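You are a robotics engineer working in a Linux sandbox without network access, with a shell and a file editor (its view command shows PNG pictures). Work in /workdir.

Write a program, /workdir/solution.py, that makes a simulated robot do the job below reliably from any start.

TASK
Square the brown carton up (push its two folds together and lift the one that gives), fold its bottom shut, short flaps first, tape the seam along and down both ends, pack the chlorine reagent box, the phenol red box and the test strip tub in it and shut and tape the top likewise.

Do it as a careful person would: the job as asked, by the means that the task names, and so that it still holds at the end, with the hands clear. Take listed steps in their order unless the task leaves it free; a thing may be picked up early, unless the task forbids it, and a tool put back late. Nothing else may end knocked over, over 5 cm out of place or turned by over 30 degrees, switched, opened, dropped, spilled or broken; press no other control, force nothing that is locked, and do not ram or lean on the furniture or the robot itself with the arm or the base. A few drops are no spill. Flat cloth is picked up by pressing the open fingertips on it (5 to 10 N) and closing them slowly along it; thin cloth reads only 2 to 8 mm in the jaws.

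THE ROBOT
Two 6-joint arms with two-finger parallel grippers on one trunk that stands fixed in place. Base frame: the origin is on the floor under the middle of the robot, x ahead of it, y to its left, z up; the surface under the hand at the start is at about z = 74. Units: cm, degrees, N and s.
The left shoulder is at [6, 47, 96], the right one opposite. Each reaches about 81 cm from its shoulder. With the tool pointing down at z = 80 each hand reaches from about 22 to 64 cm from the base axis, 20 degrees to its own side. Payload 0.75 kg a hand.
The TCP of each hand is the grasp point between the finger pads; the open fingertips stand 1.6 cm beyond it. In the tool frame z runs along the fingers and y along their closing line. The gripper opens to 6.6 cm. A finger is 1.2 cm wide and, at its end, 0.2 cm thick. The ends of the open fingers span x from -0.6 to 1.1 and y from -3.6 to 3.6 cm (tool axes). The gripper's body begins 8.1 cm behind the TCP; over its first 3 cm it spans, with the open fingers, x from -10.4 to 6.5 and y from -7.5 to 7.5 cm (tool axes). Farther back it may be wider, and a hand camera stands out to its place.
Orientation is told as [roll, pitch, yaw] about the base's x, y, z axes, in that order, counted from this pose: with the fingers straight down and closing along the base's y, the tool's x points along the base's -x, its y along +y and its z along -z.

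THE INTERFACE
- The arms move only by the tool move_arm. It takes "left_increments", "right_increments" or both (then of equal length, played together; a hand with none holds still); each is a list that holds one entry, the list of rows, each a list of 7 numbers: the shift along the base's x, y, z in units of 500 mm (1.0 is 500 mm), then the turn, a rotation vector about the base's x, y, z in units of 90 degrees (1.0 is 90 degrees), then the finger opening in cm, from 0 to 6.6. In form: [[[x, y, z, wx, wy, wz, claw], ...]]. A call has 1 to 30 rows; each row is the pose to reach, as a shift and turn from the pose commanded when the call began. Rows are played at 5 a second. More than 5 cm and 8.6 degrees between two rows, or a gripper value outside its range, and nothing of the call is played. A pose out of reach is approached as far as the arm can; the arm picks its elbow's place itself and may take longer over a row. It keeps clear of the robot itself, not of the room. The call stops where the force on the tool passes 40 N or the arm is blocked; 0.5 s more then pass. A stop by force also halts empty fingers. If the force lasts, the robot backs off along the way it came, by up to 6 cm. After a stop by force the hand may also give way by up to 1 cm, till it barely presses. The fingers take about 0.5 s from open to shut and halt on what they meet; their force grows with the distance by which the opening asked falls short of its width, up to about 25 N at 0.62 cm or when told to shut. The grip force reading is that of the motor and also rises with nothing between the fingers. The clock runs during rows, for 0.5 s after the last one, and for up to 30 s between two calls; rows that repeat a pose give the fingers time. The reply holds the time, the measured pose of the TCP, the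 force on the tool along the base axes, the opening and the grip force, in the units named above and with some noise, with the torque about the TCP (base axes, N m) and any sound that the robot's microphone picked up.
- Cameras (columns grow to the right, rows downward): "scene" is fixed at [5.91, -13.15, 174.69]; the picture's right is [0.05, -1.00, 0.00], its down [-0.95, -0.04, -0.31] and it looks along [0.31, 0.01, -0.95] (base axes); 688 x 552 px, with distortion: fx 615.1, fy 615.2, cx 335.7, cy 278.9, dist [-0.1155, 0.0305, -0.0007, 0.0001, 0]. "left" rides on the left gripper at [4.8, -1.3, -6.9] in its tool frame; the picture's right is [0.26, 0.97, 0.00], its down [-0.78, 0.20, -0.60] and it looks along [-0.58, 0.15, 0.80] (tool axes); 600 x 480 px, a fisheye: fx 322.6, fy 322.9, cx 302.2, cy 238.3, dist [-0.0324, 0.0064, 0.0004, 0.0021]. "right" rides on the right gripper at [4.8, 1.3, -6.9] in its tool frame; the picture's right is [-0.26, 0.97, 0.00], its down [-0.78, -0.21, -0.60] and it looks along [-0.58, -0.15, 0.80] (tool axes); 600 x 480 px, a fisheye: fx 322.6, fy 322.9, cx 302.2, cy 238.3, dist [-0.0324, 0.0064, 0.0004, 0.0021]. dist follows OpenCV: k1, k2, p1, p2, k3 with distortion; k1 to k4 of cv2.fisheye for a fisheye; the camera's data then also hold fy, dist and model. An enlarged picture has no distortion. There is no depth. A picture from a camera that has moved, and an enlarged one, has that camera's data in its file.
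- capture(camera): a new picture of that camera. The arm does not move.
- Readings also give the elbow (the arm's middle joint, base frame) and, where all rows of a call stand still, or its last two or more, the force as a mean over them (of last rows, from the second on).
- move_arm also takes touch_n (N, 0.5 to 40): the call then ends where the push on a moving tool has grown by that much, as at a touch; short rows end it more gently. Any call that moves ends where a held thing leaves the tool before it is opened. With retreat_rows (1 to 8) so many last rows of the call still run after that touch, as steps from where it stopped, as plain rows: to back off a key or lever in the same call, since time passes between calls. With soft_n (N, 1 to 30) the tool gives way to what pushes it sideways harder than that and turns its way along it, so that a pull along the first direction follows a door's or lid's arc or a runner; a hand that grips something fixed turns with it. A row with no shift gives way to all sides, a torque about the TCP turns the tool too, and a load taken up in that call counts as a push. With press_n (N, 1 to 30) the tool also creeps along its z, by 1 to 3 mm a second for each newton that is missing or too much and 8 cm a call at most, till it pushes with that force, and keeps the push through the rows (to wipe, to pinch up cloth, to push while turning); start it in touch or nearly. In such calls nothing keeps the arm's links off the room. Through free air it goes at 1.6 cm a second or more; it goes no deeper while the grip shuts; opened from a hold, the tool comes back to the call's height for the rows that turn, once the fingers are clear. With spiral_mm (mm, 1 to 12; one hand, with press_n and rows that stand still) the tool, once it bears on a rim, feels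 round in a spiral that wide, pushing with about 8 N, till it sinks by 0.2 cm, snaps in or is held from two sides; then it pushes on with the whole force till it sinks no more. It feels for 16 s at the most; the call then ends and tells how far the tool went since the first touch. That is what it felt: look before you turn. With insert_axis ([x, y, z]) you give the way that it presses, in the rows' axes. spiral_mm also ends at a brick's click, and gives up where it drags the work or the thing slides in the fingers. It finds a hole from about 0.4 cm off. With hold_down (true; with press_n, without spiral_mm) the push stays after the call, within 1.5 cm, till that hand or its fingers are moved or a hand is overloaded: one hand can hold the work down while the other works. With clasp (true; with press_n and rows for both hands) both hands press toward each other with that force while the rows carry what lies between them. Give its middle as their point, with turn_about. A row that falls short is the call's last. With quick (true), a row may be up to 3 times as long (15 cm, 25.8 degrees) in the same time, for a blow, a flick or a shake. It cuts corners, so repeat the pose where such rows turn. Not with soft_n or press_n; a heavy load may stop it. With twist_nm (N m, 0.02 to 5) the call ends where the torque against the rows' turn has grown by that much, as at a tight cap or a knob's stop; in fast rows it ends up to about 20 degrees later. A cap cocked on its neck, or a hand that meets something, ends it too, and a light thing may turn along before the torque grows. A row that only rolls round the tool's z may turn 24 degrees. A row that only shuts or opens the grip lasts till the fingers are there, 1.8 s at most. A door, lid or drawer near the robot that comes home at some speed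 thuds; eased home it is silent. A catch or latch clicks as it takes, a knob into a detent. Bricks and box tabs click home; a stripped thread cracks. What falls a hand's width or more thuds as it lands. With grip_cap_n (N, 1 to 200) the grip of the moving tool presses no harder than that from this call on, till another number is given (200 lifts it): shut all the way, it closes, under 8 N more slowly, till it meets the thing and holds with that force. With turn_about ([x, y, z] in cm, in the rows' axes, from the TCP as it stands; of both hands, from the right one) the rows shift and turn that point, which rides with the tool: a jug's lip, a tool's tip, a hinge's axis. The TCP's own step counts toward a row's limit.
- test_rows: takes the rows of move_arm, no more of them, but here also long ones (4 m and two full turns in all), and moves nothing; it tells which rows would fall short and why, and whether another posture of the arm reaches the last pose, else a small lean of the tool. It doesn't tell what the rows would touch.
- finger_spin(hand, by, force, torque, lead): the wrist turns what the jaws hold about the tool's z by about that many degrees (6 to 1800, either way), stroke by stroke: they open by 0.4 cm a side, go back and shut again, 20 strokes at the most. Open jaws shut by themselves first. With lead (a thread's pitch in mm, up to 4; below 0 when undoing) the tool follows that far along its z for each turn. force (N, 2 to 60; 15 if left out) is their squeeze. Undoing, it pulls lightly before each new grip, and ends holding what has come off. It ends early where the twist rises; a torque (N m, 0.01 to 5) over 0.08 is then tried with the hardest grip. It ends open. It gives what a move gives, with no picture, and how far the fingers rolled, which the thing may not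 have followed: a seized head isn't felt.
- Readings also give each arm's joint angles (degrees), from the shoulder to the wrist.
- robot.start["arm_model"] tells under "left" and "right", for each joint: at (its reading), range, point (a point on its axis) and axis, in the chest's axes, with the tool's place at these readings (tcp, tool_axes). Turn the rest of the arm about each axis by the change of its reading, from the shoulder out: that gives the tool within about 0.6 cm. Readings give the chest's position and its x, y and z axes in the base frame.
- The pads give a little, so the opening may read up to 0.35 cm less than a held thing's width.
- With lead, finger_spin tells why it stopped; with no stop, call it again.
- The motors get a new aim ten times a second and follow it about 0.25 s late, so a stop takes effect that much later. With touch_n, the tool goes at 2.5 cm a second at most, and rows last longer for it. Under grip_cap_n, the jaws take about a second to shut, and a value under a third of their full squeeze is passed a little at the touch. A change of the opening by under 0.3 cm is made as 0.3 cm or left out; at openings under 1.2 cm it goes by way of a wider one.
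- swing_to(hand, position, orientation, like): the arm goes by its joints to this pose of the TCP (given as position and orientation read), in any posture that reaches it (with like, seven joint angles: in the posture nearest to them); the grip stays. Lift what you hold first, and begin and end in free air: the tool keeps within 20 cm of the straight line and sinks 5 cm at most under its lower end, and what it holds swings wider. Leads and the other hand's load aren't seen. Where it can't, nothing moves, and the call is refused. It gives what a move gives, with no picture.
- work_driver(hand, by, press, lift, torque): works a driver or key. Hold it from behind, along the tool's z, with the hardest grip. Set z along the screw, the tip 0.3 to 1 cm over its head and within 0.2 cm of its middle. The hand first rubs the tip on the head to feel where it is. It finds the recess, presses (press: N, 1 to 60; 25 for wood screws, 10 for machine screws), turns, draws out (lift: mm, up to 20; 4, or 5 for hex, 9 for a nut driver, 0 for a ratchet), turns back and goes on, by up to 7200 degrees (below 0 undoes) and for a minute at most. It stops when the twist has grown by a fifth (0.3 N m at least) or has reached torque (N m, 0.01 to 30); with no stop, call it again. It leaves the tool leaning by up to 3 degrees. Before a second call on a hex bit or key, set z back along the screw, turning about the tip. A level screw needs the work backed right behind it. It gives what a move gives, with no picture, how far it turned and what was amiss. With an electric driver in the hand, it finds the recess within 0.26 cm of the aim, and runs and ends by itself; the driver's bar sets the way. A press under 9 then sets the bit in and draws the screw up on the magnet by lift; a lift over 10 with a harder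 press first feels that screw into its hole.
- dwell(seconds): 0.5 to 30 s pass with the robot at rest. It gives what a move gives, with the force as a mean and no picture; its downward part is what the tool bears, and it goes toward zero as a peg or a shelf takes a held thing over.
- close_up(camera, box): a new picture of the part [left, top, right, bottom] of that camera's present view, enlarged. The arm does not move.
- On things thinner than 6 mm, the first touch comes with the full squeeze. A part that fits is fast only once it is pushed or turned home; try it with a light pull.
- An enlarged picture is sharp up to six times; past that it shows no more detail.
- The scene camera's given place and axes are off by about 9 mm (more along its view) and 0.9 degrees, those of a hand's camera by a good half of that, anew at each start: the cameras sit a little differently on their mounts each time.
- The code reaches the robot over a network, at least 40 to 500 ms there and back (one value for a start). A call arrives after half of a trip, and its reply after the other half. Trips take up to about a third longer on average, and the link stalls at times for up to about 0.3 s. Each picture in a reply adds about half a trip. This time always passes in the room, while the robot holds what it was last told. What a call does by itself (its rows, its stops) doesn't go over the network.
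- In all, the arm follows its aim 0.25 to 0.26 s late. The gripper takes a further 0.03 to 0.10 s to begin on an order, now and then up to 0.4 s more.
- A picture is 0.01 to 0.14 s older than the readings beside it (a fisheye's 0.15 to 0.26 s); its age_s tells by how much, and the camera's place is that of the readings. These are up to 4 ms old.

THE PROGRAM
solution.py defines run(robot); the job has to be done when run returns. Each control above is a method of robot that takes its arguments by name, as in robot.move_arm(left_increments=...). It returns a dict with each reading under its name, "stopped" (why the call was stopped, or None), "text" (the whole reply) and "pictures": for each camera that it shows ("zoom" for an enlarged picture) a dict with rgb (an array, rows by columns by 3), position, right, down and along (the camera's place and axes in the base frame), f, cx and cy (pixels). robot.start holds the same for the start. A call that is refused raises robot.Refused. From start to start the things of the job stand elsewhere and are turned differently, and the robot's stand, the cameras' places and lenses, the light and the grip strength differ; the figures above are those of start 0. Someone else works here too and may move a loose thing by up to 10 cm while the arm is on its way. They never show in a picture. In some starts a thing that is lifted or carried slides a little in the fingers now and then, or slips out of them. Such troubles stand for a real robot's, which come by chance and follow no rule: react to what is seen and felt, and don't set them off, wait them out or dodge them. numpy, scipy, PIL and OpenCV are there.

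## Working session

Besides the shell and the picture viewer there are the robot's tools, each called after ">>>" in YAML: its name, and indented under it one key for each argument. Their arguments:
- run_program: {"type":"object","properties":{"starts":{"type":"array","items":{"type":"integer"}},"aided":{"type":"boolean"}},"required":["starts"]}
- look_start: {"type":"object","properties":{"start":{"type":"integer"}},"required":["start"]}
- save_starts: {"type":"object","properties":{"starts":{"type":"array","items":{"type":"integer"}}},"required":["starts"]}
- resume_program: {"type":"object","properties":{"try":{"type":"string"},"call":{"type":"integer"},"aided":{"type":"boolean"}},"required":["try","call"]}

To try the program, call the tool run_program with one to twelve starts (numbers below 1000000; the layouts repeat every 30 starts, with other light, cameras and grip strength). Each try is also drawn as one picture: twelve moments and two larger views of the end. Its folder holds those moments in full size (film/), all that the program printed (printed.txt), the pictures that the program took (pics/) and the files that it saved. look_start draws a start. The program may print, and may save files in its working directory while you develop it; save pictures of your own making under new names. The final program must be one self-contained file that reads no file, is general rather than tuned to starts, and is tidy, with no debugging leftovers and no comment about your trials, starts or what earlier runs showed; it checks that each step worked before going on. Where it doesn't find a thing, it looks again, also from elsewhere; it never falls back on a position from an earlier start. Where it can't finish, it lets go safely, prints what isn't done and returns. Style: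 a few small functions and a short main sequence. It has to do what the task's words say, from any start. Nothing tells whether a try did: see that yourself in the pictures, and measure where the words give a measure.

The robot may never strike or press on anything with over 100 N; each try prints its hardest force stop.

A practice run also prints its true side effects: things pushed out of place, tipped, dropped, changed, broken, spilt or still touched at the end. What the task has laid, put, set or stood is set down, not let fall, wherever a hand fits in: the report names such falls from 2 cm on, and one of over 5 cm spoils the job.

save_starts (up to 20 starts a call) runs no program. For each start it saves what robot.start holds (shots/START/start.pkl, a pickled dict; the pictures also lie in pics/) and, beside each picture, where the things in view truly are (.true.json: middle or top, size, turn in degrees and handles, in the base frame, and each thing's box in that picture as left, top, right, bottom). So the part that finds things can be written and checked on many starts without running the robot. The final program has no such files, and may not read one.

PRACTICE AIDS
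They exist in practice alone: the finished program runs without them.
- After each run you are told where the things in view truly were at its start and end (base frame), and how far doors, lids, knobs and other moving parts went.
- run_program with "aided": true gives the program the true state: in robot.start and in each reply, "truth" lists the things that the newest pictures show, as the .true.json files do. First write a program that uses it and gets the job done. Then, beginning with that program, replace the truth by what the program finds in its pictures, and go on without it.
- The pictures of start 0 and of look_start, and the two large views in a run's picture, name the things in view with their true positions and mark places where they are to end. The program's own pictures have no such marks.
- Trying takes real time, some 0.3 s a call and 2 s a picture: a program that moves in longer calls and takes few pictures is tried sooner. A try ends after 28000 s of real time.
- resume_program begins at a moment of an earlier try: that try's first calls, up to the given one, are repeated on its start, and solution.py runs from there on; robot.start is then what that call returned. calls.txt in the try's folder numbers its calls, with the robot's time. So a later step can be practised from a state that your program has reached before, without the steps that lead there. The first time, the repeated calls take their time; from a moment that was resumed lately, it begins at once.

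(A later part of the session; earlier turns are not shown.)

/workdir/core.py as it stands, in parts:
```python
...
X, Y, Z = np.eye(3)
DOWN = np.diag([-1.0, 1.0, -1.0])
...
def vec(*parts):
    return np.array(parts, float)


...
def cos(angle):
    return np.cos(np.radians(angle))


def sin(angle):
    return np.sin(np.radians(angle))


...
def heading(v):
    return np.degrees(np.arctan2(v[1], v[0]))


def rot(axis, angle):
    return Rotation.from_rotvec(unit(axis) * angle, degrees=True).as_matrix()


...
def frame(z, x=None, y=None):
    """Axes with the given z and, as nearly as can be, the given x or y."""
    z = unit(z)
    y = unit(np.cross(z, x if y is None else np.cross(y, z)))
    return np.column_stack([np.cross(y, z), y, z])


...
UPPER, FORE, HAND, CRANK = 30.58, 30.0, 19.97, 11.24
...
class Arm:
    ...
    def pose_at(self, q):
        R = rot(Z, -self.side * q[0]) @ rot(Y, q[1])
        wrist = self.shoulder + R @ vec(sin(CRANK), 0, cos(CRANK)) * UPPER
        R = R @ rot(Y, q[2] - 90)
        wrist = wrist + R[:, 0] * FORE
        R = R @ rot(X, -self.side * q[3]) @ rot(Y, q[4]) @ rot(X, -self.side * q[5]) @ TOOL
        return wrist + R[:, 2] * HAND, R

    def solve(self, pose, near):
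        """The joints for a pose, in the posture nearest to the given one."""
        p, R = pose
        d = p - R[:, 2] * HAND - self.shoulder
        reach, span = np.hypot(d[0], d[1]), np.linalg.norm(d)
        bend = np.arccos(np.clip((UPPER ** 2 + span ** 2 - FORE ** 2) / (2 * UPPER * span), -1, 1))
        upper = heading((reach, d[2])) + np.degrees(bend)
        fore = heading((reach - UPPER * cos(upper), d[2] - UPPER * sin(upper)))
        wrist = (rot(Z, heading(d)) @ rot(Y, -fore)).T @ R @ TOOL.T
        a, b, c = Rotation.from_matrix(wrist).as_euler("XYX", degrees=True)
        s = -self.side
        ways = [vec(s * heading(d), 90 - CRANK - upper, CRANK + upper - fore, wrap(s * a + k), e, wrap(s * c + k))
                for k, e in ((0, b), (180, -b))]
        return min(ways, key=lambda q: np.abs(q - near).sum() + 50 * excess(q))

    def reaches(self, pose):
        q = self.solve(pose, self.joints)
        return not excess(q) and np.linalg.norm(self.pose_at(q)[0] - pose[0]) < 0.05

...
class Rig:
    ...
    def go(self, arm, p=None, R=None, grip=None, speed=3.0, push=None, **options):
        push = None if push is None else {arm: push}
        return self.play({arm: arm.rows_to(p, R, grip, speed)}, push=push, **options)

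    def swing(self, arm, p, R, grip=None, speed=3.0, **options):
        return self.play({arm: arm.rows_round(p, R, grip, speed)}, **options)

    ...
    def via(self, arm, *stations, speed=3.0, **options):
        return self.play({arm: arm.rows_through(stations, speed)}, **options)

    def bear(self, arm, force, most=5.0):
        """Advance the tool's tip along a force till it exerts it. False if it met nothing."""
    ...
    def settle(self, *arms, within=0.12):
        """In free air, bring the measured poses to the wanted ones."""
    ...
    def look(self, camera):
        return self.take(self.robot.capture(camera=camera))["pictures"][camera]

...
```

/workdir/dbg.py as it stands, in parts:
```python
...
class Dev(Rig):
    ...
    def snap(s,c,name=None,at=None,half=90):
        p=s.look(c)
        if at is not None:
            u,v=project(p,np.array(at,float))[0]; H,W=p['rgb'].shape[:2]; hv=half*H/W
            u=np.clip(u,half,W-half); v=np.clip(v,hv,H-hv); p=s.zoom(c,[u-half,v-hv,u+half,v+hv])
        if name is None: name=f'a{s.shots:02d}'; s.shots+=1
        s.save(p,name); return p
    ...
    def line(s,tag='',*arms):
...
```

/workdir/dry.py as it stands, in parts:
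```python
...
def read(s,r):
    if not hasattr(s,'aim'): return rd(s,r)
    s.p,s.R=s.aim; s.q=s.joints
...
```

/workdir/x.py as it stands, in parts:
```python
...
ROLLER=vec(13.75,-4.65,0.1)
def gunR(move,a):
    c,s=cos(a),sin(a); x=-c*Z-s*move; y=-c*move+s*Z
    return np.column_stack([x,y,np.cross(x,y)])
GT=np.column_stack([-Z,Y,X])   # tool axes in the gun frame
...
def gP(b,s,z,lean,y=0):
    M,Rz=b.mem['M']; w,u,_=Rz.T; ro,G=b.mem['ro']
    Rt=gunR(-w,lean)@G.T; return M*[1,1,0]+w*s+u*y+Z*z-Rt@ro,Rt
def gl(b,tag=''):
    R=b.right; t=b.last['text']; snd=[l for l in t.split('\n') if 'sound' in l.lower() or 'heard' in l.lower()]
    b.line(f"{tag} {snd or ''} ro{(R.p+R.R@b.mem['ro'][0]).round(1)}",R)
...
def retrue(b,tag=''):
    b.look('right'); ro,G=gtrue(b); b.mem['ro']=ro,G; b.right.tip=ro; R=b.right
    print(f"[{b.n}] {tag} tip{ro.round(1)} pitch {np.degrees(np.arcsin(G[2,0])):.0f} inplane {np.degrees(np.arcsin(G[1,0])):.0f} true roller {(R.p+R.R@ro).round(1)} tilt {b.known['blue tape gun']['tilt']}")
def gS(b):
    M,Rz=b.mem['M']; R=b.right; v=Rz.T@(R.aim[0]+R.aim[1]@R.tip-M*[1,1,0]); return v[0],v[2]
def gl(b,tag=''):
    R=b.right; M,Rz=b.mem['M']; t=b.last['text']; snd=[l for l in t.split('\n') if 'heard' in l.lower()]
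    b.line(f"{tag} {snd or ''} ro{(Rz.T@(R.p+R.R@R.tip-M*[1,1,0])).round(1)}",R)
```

```bash
cd /workdir && cat dbg.py x.py mk.py && cat e37.py e38.py
```

```text
# ---- dev helpers
import pickle, copy, base64
from PIL import Image
np.set_printoptions(precision=2,suppress=True,linewidth=170)
class Dev(Rig):
    def __init__(s,robot):
        s.last=robot.start
        if 'left_position' not in s.last: s.last=robot.dwell(seconds=0.5); robot.start=s.last
        Rig.__init__(s,robot); s.truth=s.last.get('truth') or []; s.mem={}; s.log={}; s.base=0; s.shots=0
        if 'STATE' in globals():
            l,r,s.mem,s.base=pickle.loads(base64.b64decode(STATE))
            s.left.__dict__.update(l); s.right.__dict__.update(r); Rig.take(s,s.last)
        s.known=s.mem.setdefault('known',{}); s.known.update({t['name']:t for t in s.truth})
    @property
    def n(s): return s.base+s.robot._n-1
    def note(s):
        s.log[s.n]=pickle.dumps((s.left.__dict__,s.right.__dict__,s.mem,s.n))
    def dump(s): pickle.dump(s.log,open('state.pkl','wb'))
    def take(s,r):
        Rig.take(s,r)
        if 'left_position' in r: s.last=r
        if 'truth' in r: s.truth=r['truth']; s.mem.setdefault('known',{}).update({t['name']:t for t in s.truth})
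        if r.get('stopped'): print(f'[{s.n}] STOP',r['stopped'][:150])
        elif 'short' in r.get('text','') : print(f'[{s.n}] TEXT',[l[:300] for l in r['text'].split('\n') if 'short' in l])
        s.note(); return r
    def play(s,*a,**k):
        for arm,rows in a[0].items():
            q=arm.joints
            for p,R,g in rows:
                q=arm.solve((p,R),q)
                if np.any(q<JOINT_RANGE[:,0]+1) or np.any(q>JOINT_RANGE[:,1]-1) or np.linalg.norm(arm.pose_at(q)[0]-p)>0.1:
                    raise Exception(f'unreachable {arm.name} {p} {q}')
        ok=Rig.play(s,*a,**k); s.note(); return ok
    def snap(s,c,name=None,at=None,half=90):
        p=s.look(c)
        if at is not None:
            u,v=project(p,np.array(at,float))[0]; H,W=p['rgb'].shape[:2]; hv=half*H/W
            u=np.clip(u,half,W-half); v=np.clip(v,hv,H-hv); p=s.zoom(c,[u-half,v-hv,u+half,v+hv])
        if name is None: name=f'a{s.shots:02d}'; s.shots+=1
        s.save(p,name); return p
    def save(s,p,name):
        Image.fromarray(p['rgb']).save(name+'.png')
        pickle.dump(dict(pic=p,last={k:v for k,v in s.last.items() if k!='pictures'},truth=s.truth,n=s.n),open(name+'.pkl','wb'))
    def thing(s,n):
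        for t in s.truth:
            if t['name']==n: return t
    def wait(s,t=0.5): return s.take(s.robot.dwell(seconds=t))
    def line(s,tag='',*arms):
        o=f'[{s.n}] {tag}'
        for a in arms: o+=f" {a.name[0].upper()}{a.p.round(1)} e{a.error.round(2)} F{a.force.round(0)}"+(f" w{a.width}" if a.grip<6.6 else '')
        t=s.thing('brown carton')
        if t: o+=f" C{t['centre']} y{t['yaw']:.0f} t{t['tilt']}"
        fl={}
        for t in s.truth:
            n=t['name'].split()
            if n[0]=='brown' and 'now' in t:
                k=''.join(w[0] for w in n[2:]); fl['W' if k[1]=='w' else k[:2]]=180-t['now'] if k=='bw' else t['now']
        o+=' '+' '.join(f'{k}={v:.0f}' for k,v in sorted(fl.items()) if abs(v)>0.7)
        print(' '.join(o.split()).replace('[ ','[').replace('. ',' ').replace('.]',']'))
    def cpose(s):
        t=s.known['brown carton']; return np.array(t['centre']),rot(Z,t['yaw']+90)
    def test(s,a,p,R,tag=''):
        p0,R_=a.command
        r=s.robot.test_rows(**{a.name+'_increments':[[[*map(float,(np.array(p)-p0)/50),*map(float,rotvec(R@R_.T)/90),float(a.grip)]]]})
        print('test',tag,np.array(p).round(1),r['text'][:200])
def run(robot):
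    b=Dev(robot)
    try: main(b,b.left,b.right)
    finally: b.dump()
def press(b,a,d,step=0.35,n=10,lag=0.35):
    """advance till the tool lags by this much more"""
    e0=-a.error@d
    for k in range(n):
        b.shift(a,d*step,hold=1,speed=1)
        if -a.error@d-e0>lag: return True
    return False
def carry(b,a,name,to,yaw=None):
    t=b.known[name]; y=wrap(t['yaw'],180) if 'box' in name else 0; P=np.array(t['centre']); P[2]=76.3
    b.via(a,(P+Z*12,rot(Z,y)@DOWN,OPEN),(P+Z*4,)); b.go(a,P,speed=1.5,hold=1); b.line('at',a)
    b.go(a,grip=0,hold=4,grip_cap_n=10); b.line('shut',a)
    T=vec(*to,76.3)
    b.via(a,(P+Z*9,),(T+Z*9,rot(Z,y if yaw is None else yaw)@DOWN),(T+Z*2,)); b.go(a,T,speed=1,hold=1)
    b.go(a,grip=OPEN,hold=2,grip_cap_n=200); b.shift(a,Z*12)
def drag(b,Ct,yt,at=(0,-12,0)):
    R=b.right; C,Rz=b.cpose(); P=C+Rz@at
    b.go(R,[P[0],P[1],82],Rz@DOWN,OPEN); b.go(R,[P[0],P[1],76.8],hold=1); press(b,R,-Z); b.line('press',R)
    for k in range(3):
        C,Rz=b.cpose(); dR=rot(Z,yt+90)@Rz.T; p,Q=R.aim
        b.go(R,p+(np.r_[Ct,74.2]+dR@(R.p-C)-R.p)*[1,1,0],dR@Q,speed=1.2,hold=1); b.line('drag',R)
    b.go(R,R.p*[1,1,0]+Z*R.aim[0][2],R.R); b.shift(R,Z*6)
def clasp_pose(a,P,Rz,t,dip,half):
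    Q=Rz@rot(X,a.side*dip)@rot(Y,t)@frame(-a.side*Y,x=-Z)
    return P+Rz[:,1]*a.side*(half+0.6*sin(dip))-Q@[0.2,0,1.6],Q
def both(b,f,speed=2.0,grip=None,hold=1,**k):
    rows={a:a.rows_to(*f(a),grip=grip,speed=speed) for a in b.arms}
    n=max(len(r) for r in rows.values())
    rows={a:[(*between(a.aim,r[-1][:2],(i+1)/n),r[-1][2]) for i in range(n)] for a,r in rows.items()}
    return b.play(rows,hold=hold,**k)
def sweep(b,f,n,hold=1,**k):
    return b.play({a:[(*f(a,(i+1)/n),a.grip) for i in range(n)] for a in b.arms},hold=hold,**k)
def stand(b,along=False):
    """centre on the table and axes of the standing carton"""
    l,r=b.known['brown carton left wall']['centre'],b.known['brown carton right wall']['centre']
    l,r=np.array(l),np.array(r); M=(l+r)/2; M[2]=74; d=l-r
    if d[1]<0 and not along: d=-d
    if along:
        d=rot(Z,90)@d
        if d[1]<0: d=-d
    return M,rot(Z,heading(d)-90)
def track(b,f,steps,gain=0.7,mask=(1,1,1),off=None,cap=3.5):
    off=off or {a:np.zeros(3) for a in b.arms}
    for s in steps:
        both(b,lambda a:(f(a,*s)[0]+off[a],f(a,*s)[1]),speed=1)
        for a in b.arms: off[a]=np.clip(off[a]+gain*(f(a,*s)[0]-a.p)*mask,-cap,cap)
        b.line(str(s)+' '+str((L_:=b.left).p-f(L_,*s)[0])+str(b.right.p-f(b.right,*s)[0]))
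    return off
ROLLER=vec(13.75,-4.65,0.1)
def gunR(move,a):
    c,s=cos(a),sin(a); x=-c*Z-s*move; y=-c*move+s*Z
    return np.column_stack([x,y,np.cross(x,y)])
GT=np.column_stack([-Z,Y,X])   # tool axes in the gun frame
def gunpose(b,P,Rg,tilt=0):
    return P+Rg@(b.mem['grip']-ROLLER),Rg@rot(Y,tilt)@GT
def takegun(b):
    R=b.right
    b.go(R,[42,-55,100],DOWN,OPEN); R.resync(); b.look('right')
    g=b.thing('blue tape gun'); Rg=rot(Z,g['yaw']); G=np.array(g['centre']); P=G+Rg@[-10.5,-1.7,-0.5]
    b.via(R,(P+Z*12,Rg@DOWN),(P+Z*3,)); b.go(R,P,speed=1,hold=1); b.settle(R)
    b.go(R,grip=0,hold=3,grip_cap_n=200)
    b.via(R,*[(P+Rg@[25*(1-cos(a)),0,25*sin(a)+1],) for a in (15,30,45,60)],speed=1.5)
    b.shift(R,Z*10,hold=2); b.go(R,hold=5,grip_cap_n=12); b.go(R,hold=5,grip_cap_n=200)
    b.mem['grip']=vec(-11.9,-1.7,-1.3); b.mem['home']=P,Rg
def gline(b,tag=''):
    g=b.thing('blue tape gun'); R=b.right; o=''
    Rg=R.R@(rot(Y,b.mem.get('tilt',0))@GT).T
    if g:
        o=f"c{(Rg.T@(np.array(g['centre'])-R.p)+b.mem['grip']).round(1)}"
    b.line(f"{tag} {o} ro{(R.p+Rg@(ROLLER-b.mem['grip'])).round(1)}",R)
def gmeas(b):
    """true gun centre in the frame of the wanted gun"""
    g=b.thing('blue tape gun'); R=b.right; Rg=R.R@(rot(Y,b.mem.get('tilt',0))@GT).T
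    c=Rg.T@(np.array(g['centre'])-R.p)+b.mem['grip']
    h=Rg.T@(np.array(g['handles'][0])-R.p)+b.mem['grip'] if 'handles' in g else None
    return c,h
def others(b):
    print([ {k:v for k,v in t.items() if k not in('box',)} for t in b.truth if not any(n in t['name'] for n in ('brown carton','box','tub','leaflet'))])
def gfit(b,tag=''):
    b.look('right'); R=b.right; g=b.thing('blue tape gun')
    c=R.R.T@(np.array(g['centre'])-R.p); h=R.R.T@(np.array(g['handles'][0])-R.p) if 'handles' in g else c*0
    d=c-h
    print(f"[{b.n}] {tag} c{c.round(1)} h{h.round(1)} pitch {np.degrees(np.arctan2(d[2],-d[0])):.0f} side {np.degrees(np.arctan2(d[1],np.hypot(d[0],d[2]))):.0f} w{R.width} F{R.force.round(0)} e{R.error.round(1)} tilt{g['tilt']}")
def gtrue(b):
    """true roller centre in the tool frame, and gun axes in the tool frame (hinge about tool y assumed)"""
    R=b.right; g=b.thing('blue tape gun'); c=R.R.T@(np.array(g['centre'])-R.p); h=R.R.T@(np.array(g['handles'][0])-R.p)
    d=unit(c-h); n=unit(np.cross(d,Y)); n=n if n[2]<0 or abs(n[2])<0.2 else -n
    x=rot(n,-11)@d; y=np.cross(n,x)
    if y[1]<0: y,n=-y,-n; x=rot(n,-11)@d; y=np.cross(n,x)
    G=np.column_stack([x,y,n]); return c+G@ROLLER,G
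def gP(b,s,z,lean,y=0):
    M,Rz=b.mem['M']; w,u,_=Rz.T; ro,G=b.mem['ro']
    Rt=gunR(-w,lean)@G.T; return M*[1,1,0]+w*s+u*y+Z*z-Rt@ro,Rt
def gl(b,tag=''):
    R=b.right; t=b.last['text']; snd=[l for l in t.split('\n') if 'sound' in l.lower() or 'heard' in l.lower()]
    b.line(f"{tag} {snd or ''} ro{(R.p+R.R@b.mem['ro'][0]).round(1)}",R)
def takegun2(b,gx=-8.5):
    R=b.right
    b.swing(R,vec(42,-55,100),DOWN,OPEN); R.resync(); b.look('right')
    g=b.known['blue tape gun']; Rg=rot(Z,g['yaw']); G=np.array(g['centre']); P=G+Rg@[gx,-1.7,-0.7]
    b.via(R,(P+Z*12,Rg@DOWN),(P+Z*4,)); b.settle(R); b.go(R,P,speed=1,hold=1); b.settle(R)
    b.go(R,grip=0,hold=3,grip_cap_n=200); r=15-gx
    b.via(R,*[(P+Rg@[r*(1-cos(a)),0,r*sin(a)+1],) for a in (15,30,45)],speed=1.5)
    R.load=4.4; b.shift(R,Z*14,hold=2); b.mem['home']=P,Rg
def retrue(b,tag=''):
    b.look('right'); ro,G=gtrue(b); b.mem['ro']=ro,G; b.right.tip=ro; R=b.right
    print(f"[{b.n}] {tag} tip{ro.round(1)} pitch {np.degrees(np.arcsin(G[2,0])):.0f} inplane {np.degrees(np.arcsin(G[1,0])):.0f} true roller {(R.p+R.R@ro).round(1)} tilt {b.known['blue tape gun']['tilt']}")
def gS(b):
    M,Rz=b.mem['M']; R=b.right; v=Rz.T@(R.aim[0]+R.aim[1]@R.tip-M*[1,1,0]); return v[0],v[2]
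def gl(b,tag=''):
    R=b.right; M,Rz=b.mem['M']; t=b.last['text']; snd=[l for l in t.split('\n') if 'heard' in l.lower()]
    b.line(f"{tag} {snd or ''} ro{(Rz.T@(R.p+R.R@R.tip-M*[1,1,0])).round(1)}",R)
#!/usr/bin/env python3
import sys,pickle,base64,glob
a=sys.argv[1:]; st=''
if a[0]=='-r':
    d=glob.glob(f'/workdir/runs/{a[1]}*')[0]; log=pickle.load(open(d+'/state.pkl','rb'))
    st='STATE=%r\n'%base64.b64encode(log[int(a[2])]); a=a[3:]
open('/workdir/solution.py','w').write(''.join(open('/workdir/'+f).read() for f in ['core.py']+a[:-1]+['dbg.py',a[-1]])+st)
import subprocess
print(subprocess.run(['python3','/workdir/dry.py']+(sys.argv[2:4] if st else []),capture_output=True,text=True).stderr[-500:] or 'dry ok')
def main(b,L,R):
    b.swing(L,vec(30,20,108),DOWN)
    takegun2(b); gfit(b,'hang')
    b.swing(R,vec(48,-32,112),gunR(-X,0)@rot(Y,90)@GT,speed=2,hold=2); gfit(b,'level')
    for f in (12,8,6): b.go(R,hold=5,grip_cap_n=f); gfit(b,f'cap{f}')
    b.go(R,hold=5,grip_cap_n=200); retrue(b); R.load_at=b.mem['ro'][0]*0.35
    M,Rz=vec(36.55,-1.3,74),rot(Z,0.5); w,u,_=Rz.T; b.mem['M']=M,Rz
    Q=Rz@rot(Z,180)@DOWN
    b.swing(L,M-w*8+u*8+Z*27,Q); b.go(L,M-w*8+Z*25,Q,OPEN); b.settle(L)
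    b.go(L,M-w*8+Z*20,speed=1,hold=1,push=-Z*12); b.line('',L)
    b.bear(L,-Z*18); b.line('bear',L)
    b.go(R,*gP(b,14.5,90,10,-14),speed=2); b.go(R,*gP(b,14.5,87,10),hold=1); b.settle(R); retrue(b); b.snap('right')
def main(b,L,R):
    M,Rz=b.mem['M']; w,u,_=Rz.T; M[1]=-1.15; retrue(b)
    b.go(L,R=rot(w,-3)@L.aim[1],hold=1); b.bear(L,-Z*18); b.line('left',L)
    b.go(R,*gP(b,14,87,10),speed=1); b.settle(R); print(b.bear(R,-w*2.5)); gl(b,'wall'); s,z=gS(b); retrue(b)
    b.go(R,*gP(b,s,91,10),speed=0.5,hold=1); gl(b,'up'); retrue(b)
    top=93.5
    b.go(R,*gP(b,s-0.1,92.6,10),speed=0.4,push=-w*1)
    b.go(R,*gP(b,s-0.9,93.8,10),speed=0.4,push=0*Z)
    b.go(R,*gP(b,10.7,93.9,10),speed=0.4,hold=1); gl(b); b.bear(R,-Z*10); gl(b); retrue(b); top=gS(b)[1]
    b.go(R,*gP(b,7,top,10),speed=0.4,hold=1); gl(b); retrue(b)
    b.go(R,*gP(b,3,top,10),speed=0.4,hold=1); gl(b); retrue(b); b.snap('scene',at=[43,-1,92],half=70)
    b.go(L,push=0*Z); b.via(L,(L.aim[0]+Z*4,),(L.aim[0]+Z*8+u*20,)); b.look('scene'); gl(b,'left off')
    for k,le in ((-3,25),(-9,35)):
        b.go(R,*gP(b,k,top,le),speed=0.4,hold=1); gl(b); retrue(b)
    b.snap('scene',at=[36,-1,92],half=90)
```

```bash
cd /workdir && tail -5 runs/057_start12/calls.txt; cat runs/057_start12/printed.txt | cut -c1-220; ls; cat dry.py | head -60
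```

```text
268 447.5 s capture
269 453.6 s move_arm
270 453.8 s capture
271 454.1 s capture
272 454.4 s close_up
[239]  tip[-23.1  -2.6   2.2] pitch 6 inplane 2 true roller [50.5 -1.1 87.1] tilt 90
[242] left L[28.6 -1.2 93.6] e[0.02 0.17 0 ] F[5 -10 13] C[36.7, 6.6, 86.6] y-180 t90 W=88 bb=90 fb=89 ft=2 lb=90 rb=90
True
[247] wall ro[12.5 -0.1 86.5] R[48.8 -0.9 109.9] e[0.2 0.06 -0.49] F[17 9 -6] w2.17 C[36.7, 6.7, 86.6] y-180 t90 W=88 bb=90 fb=90 ft=2 lb=90 rb=90
[248]  tip[-23.1  -2.3   2.4] pitch 7 inplane 3 true roller [49.3 -0.9 86.5] tilt 89
[249] up ro[12.6 -0.1 90.8] R[48.8 -0.8 114.1] e[0.22 -0.02 -0.2 ] F[4 2 -9] w2.17 C[36.7, 6.7, 86.6] y-180 t90 W=88 bb=90 fb=90 ft=2 lb=90 rb=90
[250]  tip[-23.3  -2.1   2.2] pitch 6 inplane 3 true roller [49.4 -1.3 90.7] tilt 89
[253] ro[10.4 -0 93.6] R[46.7 -0.9 117.1] e[0.08 0.04 -0.25] F[15 9 -1] w2.17 C[36.7, 6.7, 86.6] y-180 t90 W=88 bb=90 fb=90 ft=2 lb=90 rb=90
[255] ro[10.4 -0.1 93.5] R[46.5 -0.9 117 ] e[-0.08 0.03 0 ] F[10 5 7] w2.17 C[36.7, 6.7, 86.6] y-180 t90 W=88 bb=90 fb=90 ft=2 lb=90 rb=90
[256]  tip[-23.3  -1.9   2.2] pitch 6 inplane 4 true roller [47.1 -1.2 93.6] tilt 89
[257] ['heard: rip'] ro[7.6 -0.5 93.5] R[43.2 -1.2 116.9] e[0.24 -0.29 -0.08] F[10 4 7] w2.17 C[36.7, 6.7, 86.6] y-180 t90 W=88 bb=90 fb=90 ft=2 lb=90 rb=90
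[258]  tip[-23.2  -2.3   2.2] pitch 6 inplane 3 true roller [43.8 -1.5 93.6] tilt 89
[259] ['heard: rip, rip'] ro[3.6 -0.3 93.5] R[39.2 -1.1 116.9] e[0.31 -0.17 -0.08] F[8 6 5] w2.17 C[36.7, 6.7, 86.6] y-180 t90 W=88 bb=90 fb=90 ft=2 lb=90 rb=90
[260]  tip[-23.2  -2.    2.2] pitch 6 inplane 4 true roller [40.5 -1.5 93.5] tilt 89
[265] left off ro[3.9 -0.4 93.5] R[39.2 -1.1 116.9] e[0.26 -0.17 -0.07] F[8 5 5] w2.17 C[36.7, 6.7, 86.6] y-180 t90 W=88 bb=90 fb=90 ft=2 lb=90 rb=90
[267] ro[-2.7 -0.5 93.1] R[27.4 -1.1 115.6] e[0.38 -0.16 -0.43] F[6 5 5] w2.17 C[36.7, 6.7, 86.6] y-180 t90 W=88 bb=90 fb=90 ft=2 lb=90 rb=90
[268]  tip[-22.7  -1.8   2.7] pitch 8 inplane 4 true roller [33.8 -1.1 93.6] tilt 89
[269] ['heard: rip, rip, rip'] ro[-9 -0.5 93 ] R[17.7 -0.9 113.7] e[0.24 0.01 -0.47] F[5 6 4] w2.17 C[36.7, 6.7, 86.6] y-180 t90 W=88 bb=90 fb=90 ft=2 lb=90 rb=90
[270]  tip[-22.3  -1.3   2.8] pitch 8 inplane 5 true roller [27.8 -1.5 93.6] tilt 88
an4.py
an5.py
an6.py
an7.py
core.py
dbg.py
dev.py
dry.py
e20.py
e21.py
e22.py
e23.py
e24.py
e25.py
e26.py
e27.py
e28.py
e29.py
e30.py
e31.py
e32.py
e33.py
e34.py
e35.py
e36.py
e37.py
e38.py
kin.py
lib.py
mk.py
mk.sh
mont.py
off.py
old
pics
runs
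shots
solution.py
start0
tab.py
v
x.py
"""Runs solution.py against a mock that only follows the commands: catches reach and syntax errors."""
import sys,pickle,glob,os,io,contextlib,numpy as np,runpy
g=runpy.run_path('/workdir/solution.py'); g=g['run'].__globals__
run,call=(sys.argv[1],int(sys.argv[2])) if len(sys.argv)>2 else (None,0)
st=pickle.load(open(f'/workdir/shots/{sys.argv[1] if len(sys.argv)==2 else 12}/start.pkl','rb')); known={}
import json
for t in json.load(open(glob.glob(f'/workdir/shots/{sys.argv[1] if len(sys.argv)==2 else 12}/pics/*scene*.true.json')[0]))['things']: known[t['name']]=t
known.setdefault('blue tape gun',{'name':'blue tape gun','centre':[40.7,-52,76.9],'yaw':-1,'tilt':0,'handles':[[31.5,-53.7,76.9]]})
if run:
    log=pickle.load(open(glob.glob(f'/workdir/runs/{run}*')[0]+'/state.pkl','rb')); known.update(pickle.loads(log[call])[2].get('known',{}))
class Mock:
    Refused=Exception; _n=1
    def __init__(s): s.start=dict(st,truth=list(known.values()))
    def __getattr__(s,n):
        def f(**k):
            s._n+=1
            for v in (k.get('left_increments'),k.get('right_increments')):
                if v:
                    a=np.vstack([np.zeros(7),v[0]]); r=g['Rotation'].from_rotvec(a[:,3:6]*90,degrees=True)
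                    assert np.linalg.norm(np.diff(a[:,:3],axis=0),axis=1).max()*50<5 and np.degrees((r[1:]*r[:-1].inv()).magnitude()).max()<8.6,'row too long'
            return dict(s.start,stopped=None,text='',pictures=dict(st['pictures'],zoom=st['pictures']['scene']))
        return f
rd=g['Arm'].read
def read(s,r):
    if not hasattr(s,'aim'): return rd(s,r)
    s.p,s.R=s.aim; s.q=s.joints
g['Arm'].read=read; g['Dev'].save=lambda *a:None; g['Dev'].dump=lambda s:None
if 'gtrue' in g: g['gtrue']=lambda b:(g['vec'](-23,-2.8,2.2),g['rot'](g['Y'],185))
with contextlib.redirect_stdout(io.StringIO()): g['run'](Mock())
print('dry ok')
```

```bash
cd /workdir && cat > e39.py <<'EOF'
def main(b,L,R):
    M,Rz=b.mem['M']; w,u,_=Rz.T; top=93.4
    b.go(R,*gP(b,-9,top,58),speed=0.6,hold=1); gl(b); retrue(b)
    Q=Rz@rot(X,-7)@DOWN
    b.swing(L,M+w*2+u*12+Z*26,Q); b.go(L,M+w*2+u*4.5+Z*22,Q,2.0); b.settle(L)
    b.bear(L,-Z*12); b.line('left',L)
    b.go(R,*gP(b,-11.2,top,60),speed=0.4,hold=1,push=-Z*6); gl(b); retrue(b)
    for a in (30,60,90):
        n=-w*sin(a)+Z*cos(a)
        b.go(R,*gP(b,-11.3-1.6*sin(a),top-1.6+1.6*cos(a),60),speed=0.4,hold=1,push=-n*4); gl(b,str(a))
    print(b.bear(R,w*4)); gl(b); retrue(b); s,z=gS(b)
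    for z in (89,86):
        b.go(R,*gP(b,s,z,62),speed=0.4,hold=1); gl(b); retrue(b)
    b.snap('scene',at=[25,-1,90],half=70)
    b.go(R,*gP(b,s-1,86,62),speed=0.5,push=0*Z); gl(b)
    b.go(R,*gP(b,s-4,90,62),speed=1,hold=1); gl(b)
    b.go(R,*gP(b,s-3,100,40),speed=2,hold=1); gl(b)
    b.go(R,*gP(b,0,102,10,-25),speed=2,hold=1); gl(b)
    b.go(L,push=0*Z); b.via(L,(L.aim[0]+Z*4,),(L.aim[0]+Z*8+u*20,)); b.look('scene'); gl(b,'left off')
    b.snap('scene',at=[25,-1,90],half=57); b.snap('scene',at=[36,-1,90],half=120)
EOF
./mk.py -r 057 272 x.py e39.py
```

```text
op,58),speed=0.6,hold=1); gl(b); retrue(b)
    ~~~~^^^^^^^^^^^^^^^^^^^^^^^^^^^^^^^^^^^^^
  File "/workdir/solution.py", line 240, in go
    return self.play({arm: arm.rows_to(p, R, grip, speed)}, push=push, **options)
           ~~~~~~~~~^^^^^^^^^^^^^^^^^^^^^^^^^^^^^^^^^^^^^^^^^^^^^^^^^^^^^^^^^^^^^
  File "/workdir/solution.py", line 441, in play
    raise Exception(f'unreachable {arm.name} {p} {q}')
Exception: unreachable right [ 11.73  -0.89 109.15] [ 81.98  -9.54 130.63 174.96  25.66 -44.63]
```

>>> resume_program:
  try: "057_start12"
  call: 272
  aided: true

```text
start 12: the program crashed; ended at 455 s after 0 calls; force stops 0; side effects: test gun is still touched; picture: runs/058_start12/film.png
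truly, at the start (base frame, cm): brown carton middle [36.0, -4.1, 74.2], turned -78.0 degrees; chlorine reagent box middle [42.6, 20.5, 75.7], turned -34.0 degrees; brown carton inside top [31.6, -5.0, 81.8], turned -78.0 degrees; phenol red box middle [31.6, 26.9, 75.5], turned 141.0 degrees; test strip tub middle [55.7, 16.3, 76.2], turned -112.0 degrees; brown carton left bottom flap middle [26.9, -2.5, 74.8], turned to 0.0 degrees (shut 90.0, open 0.0); brown carton left top flap middle [43.5, 1.1, 74.8], turned to 0.0 degrees (shut 90.0, open 0.0); brown carton front bottom flap middle [27.3, -6.0, 74.2], turned to 0.0 degrees (shut 90.0, open 0.0); brown carton left wall middle [35.2, -0.7, 74.8], turned to 2.0 degrees (shut 90.0, open 0.0); brown carton back bottom flap middle [30.5, -20.6, 75.1], turned to 0.0 degrees (shut 90.0, open 0.0); brown carton back wall middle [39.2, -18.7, 75.1], turned to 178.0 degrees (shut 90.0, open 0.0); brown carton front top flap middle [44.7, -2.2, 74.2], turned to 0.0 degrees (shut 90.0, open 0.0); brown carton back top flap middle [47.9, -16.8, 75.1], turned to 0.0 degrees (shut 90.0, open 0.0)
truly, at the end (base frame, cm): brown carton middle [36.7, 6.7, 86.6], turned -180.0 degrees; chlorine reagent box middle [42.4, 31.6, 75.7], turned 0.0 degrees; brown carton inside top [36.8, -1.0, 91.1], turned -180.0 degrees; phenol red box middle [31.6, 26.9, 75.5], turned 141.0 degrees; test strip tub middle [56.2, 17.9, 76.2], turned -106.0 degrees; blue tape gun middle [23.7, -1.3, 107.5], turned -1.0 degrees; brown carton front bottom flap middle [36.8, 2.8, 91.7], turned to 90.3 degrees (shut 90.0, open 0.0); brown carton right bottom flap middle [29.2, -1.2, 91.3], turned to 90.0 degrees (shut 90.0, open 0.0); brown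 carton right wall middle [25.4, -1.1, 86.6], turned to 88.1 degrees (shut 90.0, open 0.0); brown carton back bottom flap middle [36.3, -4.9, 91.7], turned to 90.3 degrees (shut 90.0, open 0.0); brown carton left bottom flap middle [43.9, -0.9, 91.3], turned to 90.0 degrees (shut 90.0, open 0.0); brown carton front top flap middle [36.7, 6.5, 77.8], turned to 1.9 degrees (shut 90.0, open 0.0); brown carton right top flap middle [25.4, -1.1, 78.2], turned to -0.0 degrees (shut 90.0, open 0.0); brown carton left wall middle [47.7, -1.0, 86.6], turned to 88.1 degrees (shut 90.0, open 0.0); brown carton back wall middle [36.4, -8.7, 86.6], turned to 91.9 degrees (shut 90.0, open 0.0); brown carton left top flap middle [47.7, -1.0, 78.2], turned to 0.1 degrees (shut 90.0, open 0.0)
truly, parts that move: brown carton left bottom flap turns from 90 (shut) to 0 (open) degrees: 0 at the start, 0 to 90 on the way, 90 at the end; brown carton left top flap turns from 90 (shut) to 0 (open) degrees: 0 at the start, 0 to 0.1 on the way, 0.1 at the end; brown carton front bottom flap turns from 90 (shut) to 0 (open) degrees: 0 at the start, 0 to 90.3 on the way, 90.3 at the end; brown carton left wall turns from 90 (shut) to 0 (open) degrees: 2 at the start, 2 to 88.1 on the way, 88.1 at the end; brown carton back bottom flap turns from 90 (shut) to 0 (open) degrees: 0 at the start, 0 to 90.3 on the way, 90.3 at the end; brown carton back wall turns from 90 (shut) to 0 (open) degrees: 178 at the start, 91.9 to 178 on the way, 91.9 at the end; brown carton front top flap turns from 90 (shut) to 0 (open) degrees: 0 at the start, 0 to 2.2 on the way, 1.9 at the end; brown carton back top flap turns from 90 (shut) to 0 (open) degrees: 0 at the start, 0 to 0 on the way, 0 at the end
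Traceback (most recent call last):
  File "solution.py", line 477, in run
    try: main(b,b.left,b.right)
         ~~~~^^^^^^^^^^^^^^^^^^
  File "solution.py", line 481, in main
    b.go(R,*gP(b,-9,top,58),speed=0.6,hold=1); gl(b); retrue(b)
    ~~~~^^^^^^^^^^^^^^^^^^^^^^^^^^^^^^^^^^^^^
  File "solution.py", line 240, in go
    return self.play({arm: arm.rows_to(p, R, grip, speed)}, push=push, **options)
           ~~~~~~~~~^^^^^^^^^^^^^^^^^^^^^^^^^^^^^^^^^^^^^^^^^^^^^^^^^^^^^^^^^^^^^
  File "solution.py", line 441, in play
    raise Exception(f'unreachable {arm.name} {p} {q}')
Exception: unreachable right [ 11.73  -0.89 109.15] [ 81.98  -9.54 130.63 174.96  25.66 -44.63]
```

```bash
cd /workdir && cat off.py && cat > an8.py <<'EOF'
exec(open('off.py').read()); exec(open('x.py').read())
np.set_printoptions(precision=0,suppress=True)
def pose(M,s,z,lean,tilt):
    Rg=gunR(-X,lean); Rt=Rg@rot(Y,tilt)@GT
    return M+X*s+Z*z+Rg@(vec(-9.3,-1.7,-0.2)-ROLLER),Rt
for M in (vec(36.5,-1,0),vec(40,-4,0),vec(42,-8,0)):
  for tilt in (90,80,70,100):
    print('M',M,'tilt',tilt)
    for top in (93.5,86.4):
        q=None; o=[]
        for s,z,le in ((13,top-7,10),(13,top,10),(3,top,10),(-9,top,35),(-11,top,60),(-13,top-7,62)):
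            P=pose(M,s,z,le,tilt); q=R.solve(P,vec(60,0,100,110,40,-60) if q is None else q)
            ways=q.copy(); 
            if q[4]<0: ways[3]+=180; ways[4]*=-1; ways[5]-=180
            o.append(str(ways[3:])+('!' if np.linalg.norm(R.pose_at(q)[0]-P[0])>.1 else ''))
        print('  ',top,*o,q[:3])
EOF
python3 an8.py
```

```text
exec(open('/workdir/core.py').read()); exec(open('/workdir/x.py').read())
import pickle,glob,json
from PIL import Image,ImageDraw
np.set_printoptions(precision=1,suppress=True,linewidth=170)
def shot(s): return pickle.load(open(f'/workdir/shots/{s}/start.pkl','rb'))
def pk(run,name): return pickle.load(open(glob.glob(f'/workdir/runs/{run}*/{name}.pkl')[0],'rb'))
_s=shot(12); L=Arm('left',_s); R=Arm('right',_s)
def Q(a,pose):
    q=a.solve(pose,vec(0,0,90,0,90,0)); return q.round(0),bool(a.reaches(pose))
M [36. -1.  0.] tilt 90
   93.5 [100.  60.  61.] [93. 58. 75.] [101.  52.  62.] [136.  33.   4.] [176.  39. -57.] [184.  57. -64.] [ 93.   8. 139.]
   86.4 [106.  62.  49.] [100.  60.  61.] [110.  55.  48.] [148.  44. -11.] [177.  55. -58.] [183.  72. -63.] [ 93.  23. 139.]
M [36. -1.  0.] tilt 80
   93.5 [86. 55. 73.] [77. 57. 88.] [84. 48. 78.] [130.  16.  12.] [205.  32. -80.] [204.  50. -77.] [100.   5. 137.]
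   86.4 [94. 55. 59.] [86. 55. 73.] [95. 48. 61.] [153.  28. -13.] [198.  47. -71.] [201.  64. -70.] [100.  20. 138.]
M [36. -1.  0.] tilt 70
   93.5 [70. 53. 87.] [ 61.  59. 102.] [64. 48. 96.] [ 33.   4. 110.] [ 236.   33. -108.] [227.  48. -93.] [105.   5. 133.]
   86.4 [79. 50. 73.] [70. 53. 87.] [77. 43. 79.] [170.  12. -28.] [221.  44. -89.] [219.  59. -80.] [105.  18. 135.]
M [36. -1.  0.] tilt 100
   93.5 [111.  66.  52.] [106.  63.  64.] [114.  60.  51.] [137.  49.   1.] [157.  50. -44.] [167.  65. -56.] [ 87.  11. 139.]
   86.4 [115.  70.  43.] [111.  66.  52.] [120.  65.  39.] [144.  60. -11.] [161.  65. -51.] [168.  80. -59.] [ 87.  27. 138.]
M [40. -4.  0.] tilt 90
   93.5 [97. 64. 65.] [91. 63. 78.] [98. 58. 65.] [124.  39.  14.] [163.  41. -47.] [174.  59. -59.] [ 85.   4. 145.]
   86.4 [102.  66.  53.] [97. 64. 64.] [105.  60.  51.] [137.  49.  -3.] [167.  58. -53.] [175.  76. -61.] [ 85.  21. 145.]
M [40. -4.  0.] tilt 80
   93.5 [84. 60. 75.] [77. 62. 90.] [83. 54. 78.] [114.  23.  26.] [190.  30. -69.] [195.  51. -71.] [ 92.   0. 144.]
   86.4 [90. 59. 62.] [84. 60. 75.] [92. 53. 63.] [137.  32.  -1.] [187.  48. -64.] [192.  68. -66.] [ 92.  17. 145.]
M [40. -4.  0.] tilt 70
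   93.5 [69. 58. 88.] [ 62.  65. 103.] [66. 53. 94.] [72. 11. 69.] [ 226.   29. -100.] [218.  46. -87.] [ 99.  -1. 141.]
   86.4 [76. 55. 74.] [69. 58. 88.] [76. 49. 78.] [137.  15.   3.] [211.  42. -82.] [211.  61. -75.] [ 99.  14. 143.]
M [40. -4.  0.] tilt 100
   93.5 [108.  70.  57.] [104.  67.  68.] [111.  64.  54.] [128.  55.   8.] [147.  54. -37.] [157.  69. -52.] [ 78.   8. 144.]
   86.4 [111.  73.  47.] [108.  70.  56.] [115.  69.  43.] [135.  65.  -6.] [152.  69. -47.] [159.  84. -58.] [ 78.  25. 143.]
M [42. -8.  0.] tilt 90
   93.5 [95. 69. 65.] [91. 68. 78.] [97. 64. 65.] [116.  46.  20.] [152.  43. -38.] [167.  62. -56.] [ 78.  -2. 152.]
   86.4 [99. 70. 55.] [95. 69. 65.] [102.  66.  52.] [128.  54.   2.] [159.  61. -49.] [168.  82. -60.] [ 78.  19. 153.]
M [42. -8.  0.] tilt 80
   93.5 [83. 65. 75.] [77. 67. 89.] [83. 60. 77.] [105.  31.  33.] [177.  29. -58.] [188.  52. -67.] [ 87.  -6. 152.]
   86.4 [88. 64. 63.] [83. 65. 75.] [90. 59. 63.] [126.  38.   7.] [178.  49. -59.] [186.  73. -64.] [ 87.  14. 153.]
M [42. -8.  0.] tilt 70
   93.5 [70. 63. 86.] [ 64.  69. 100.] [68. 59. 90.] [76. 19. 63.] [219.  25. -95.] [213.  46. -84.] [ 96.  -8. 149.]
   86.4 [76. 60. 73.] [70. 63. 86.] [76. 55. 76.] [119.  21.  17.] [204.  41. -77.] [206.  64. -71.] [ 96.  10. 151.]
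M [42. -8.  0.] tilt 100
   93.5 [106.  74.  58.] [103.  71.  69.] [108.  70.  56.] [122.  61.  12.] [138.  58. -31.] [150.  73. -50.] [ 70.   4. 151.]
   86.4 [108.  77.  49.] [106.  74.  58.] [112.  74.  44.] [128.  70.  -2.] [144.  73. -45.] [151.  89. -59.] [ 70.  24. 150.]
```

```bash
cd /workdir && sed -i 's/top,58)/top,48)/; s/top,60)/top,48)/; s/cos(a),60)/cos(a),48)/; s/gP(b,s,z,62)/gP(b,s,z,48)/; s/,86,62)/,86,48)/; s/,90,62)/,90,46)/' e39.py && ./mk.py -r 057 272 x.py e39.py
```

```text
a))
    ~~~~^^^^^^^^^^^^^^^^^^^^^^^^^^^^^^^^^^^^^^^^^^^^^^^^^^^^^^^^^^^^^^^^^^^^^^^^^^^^
  File "/workdir/solution.py", line 240, in go
    return self.play({arm: arm.rows_to(p, R, grip, speed)}, push=push, **options)
           ~~~~~~~~~^^^^^^^^^^^^^^^^^^^^^^^^^^^^^^^^^^^^^^^^^^^^^^^^^^^^^^^^^^^^^
  File "/workdir/solution.py", line 441, in play
    raise Exception(f'unreachable {arm.name} {p} {q}')
Exception: unreachable right [  9.46  -1.57 110.8 ] [ 84.77 -12.31 131.46 175.4   25.88 -44.08]
```

```bash
cd /workdir && cat >> x.py <<'EOF'
def gP(b,s,z,lean,y=0,side=0):
    M,Rz=b.mem['M']; w,u,_=Rz.T; ro,G=b.mem['ro']
    Rt=gunR(-w,lean)@rot(Y,side or b.mem.get('side',0) or 1e-6)@G.T; return M*[1,1,0]+w*s+u*y+Z*z-Rt@ro,Rt
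EOF
python3 - <<'EOF'
s=open('/workdir/e39.py').read()
s=s.replace("top=93.4\n","""top=93.4; b.mem['side']=7
    b.swing(L,vec(48,14,96),frame(vec(0,-1,-0.5),x=Z),hold=1); b.snap('left'); b.snap('left',at=[47.9,-1,89],half=70); b.swing(L,vec(38,16,104),DOWN)
""")
open('/workdir/e39.py','w').write(s)
EOF
./mk.py -r 057 272 x.py e39.py
```

```text
9],half=70); b.swing(L,vec(38,16,104),DOWN)
    ~~~~~~~^^^^^^^^^^^^^^^^^^^^^^^^^^^^^^^^^^^^^^^^^^^^^^^^^^
  File "/workdir/solution.py", line 243, in swing
    return self.play({arm: arm.rows_round(p, R, grip, speed)}, **options)
           ~~~~~~~~~^^^^^^^^^^^^^^^^^^^^^^^^^^^^^^^^^^^^^^^^^^^^^^^^^^^^^
  File "/workdir/solution.py", line 444, in play
    raise Exception(f'unreachable {arm.name} {p} {q}')
Exception: unreachable left [41.11 15.63 97.95] [ 41.61   2.49 133.54 179.12  28.03  -0.89]
```

```bash
cd /workdir && cat > an8.py <<'EOF'
exec(open('off.py').read())
l,r,mem,n=pickle.loads(pickle.load(open('runs/057_start12/state.pkl','rb'))[272]); print(l['joints'],l['p'])
for z in (vec(0,-1,-.5),vec(0,-1,-1),vec(-.2,-1,-1)):
  for x in (Z,-Z,X,-X): print(z,x,Q(L,(vec(49,12,96),frame(z,x=x))))
EOF
python3 an8.py
```

```text
[  50.7   -0.6   99.3    1.9   78.9 -129.1] [ 28.3  18.5 101.6]
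[ 0.  -1.  -0.5] [0. 0. 1.] (array([22., 29., 89., 74., 60., 71.]), True)
[ 0.  -1.  -0.5] [-0. -0. -1.] (array([  22.,   29.,   89.,   74.,   60., -109.]), True)
[ 0.  -1.  -0.5] [1. 0. 0.] (array([ 22.,  29.,  89.,  74.,  60., 161.]), True)
[ 0.  -1.  -0.5] [-1. -0. -0.] (array([ 22.,  29.,  89.,  74.,  60., -19.]), True)
[ 0. -1. -1.] [0. 0. 1.] (array([26., 28., 81., 48., 59., 95.]), True)
[ 0. -1. -1.] [-0. -0. -1.] (array([ 26.,  28.,  81.,  48.,  59., -85.]), True)
[ 0. -1. -1.] [1. 0. 0.] (array([  26.,   28.,   81., -132.,  -59.,    5.]), True)
[ 0. -1. -1.] [-1. -0. -0.] (array([26., 28., 81., 48., 59.,  5.]), True)
[-0.2 -1.  -1. ] [0. 0. 1.] (array([25., 33., 72., 48., 70., 88.]), True)
[-0.2 -1.  -1. ] [-0. -0. -1.] (array([ 25.,  33.,  72.,  48.,  70., -92.]), True)
[-0.2 -1.  -1. ] [1. 0. 0.] (array([  25.,   33.,   72., -132.,  -70.,    6.]), True)
[-0.2 -1.  -1. ] [-1. -0. -0.] (array([25., 33., 72., 48., 70.,  6.]), True)
```

```bash
cd /workdir && python3 - <<'EOF'
s=open('core.py').read()
old=s[s.index("        s = -self.side\n        ways"):s.index("    def reaches")]
s=s.replace(old,"""        s = -self.side
        return vec(s * heading(d), 90 - CRANK - upper, CRANK + upper - fore, s * a, b, s * c)

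""")
s=s.replace('''def solve(self, pose, near):
        """The joints for a pose, in the posture nearest to the given one."""''','''def solve(self, pose, near=None):
        """The joints for a pose, with the elbow up and the wrist bent forward."""''')
open('core.py','w').write(s)
s=open('e39.py').read()
s=s.replace("vec(48,14,96),frame(vec(0,-1,-0.5),x=Z)","vec(50,13,95),frame(vec(0,-1,-0.5),x=X@rot(Z,180))")
open('e39.py','w').write(s)
EOF
./mk.py -r 057 272 x.py e39.py
```

```text
go(R,*gP(b,s-4,90,46),speed=1,hold=1); gl(b)
    ~~~~^^^^^^^^^^^^^^^^^^^^^^^^^^^^^^^^^^^
  File "/workdir/solution.py", line 238, in go
    return self.play({arm: arm.rows_to(p, R, grip, speed)}, push=push, **options)
           ~~~~~~~~~^^^^^^^^^^^^^^^^^^^^^^^^^^^^^^^^^^^^^^^^^^^^^^^^^^^^^^^^^^^^^
  File "/workdir/solution.py", line 442, in play
    raise Exception(f'unreachable {arm.name} {p} {q}')
Exception: unreachable right [  5.94  -4.42 106.42] [ 88.43  -9.65 143.08 175.01  44.91 -43.06]
```

```bash
cd /workdir && sed -i 's/s-4,90,46/s-3,89,40/; s/s-3,100,40/s-2,100,30/' e39.py && ./mk.py -r 057 272 x.py e39.py
```

```text
dry ok
```

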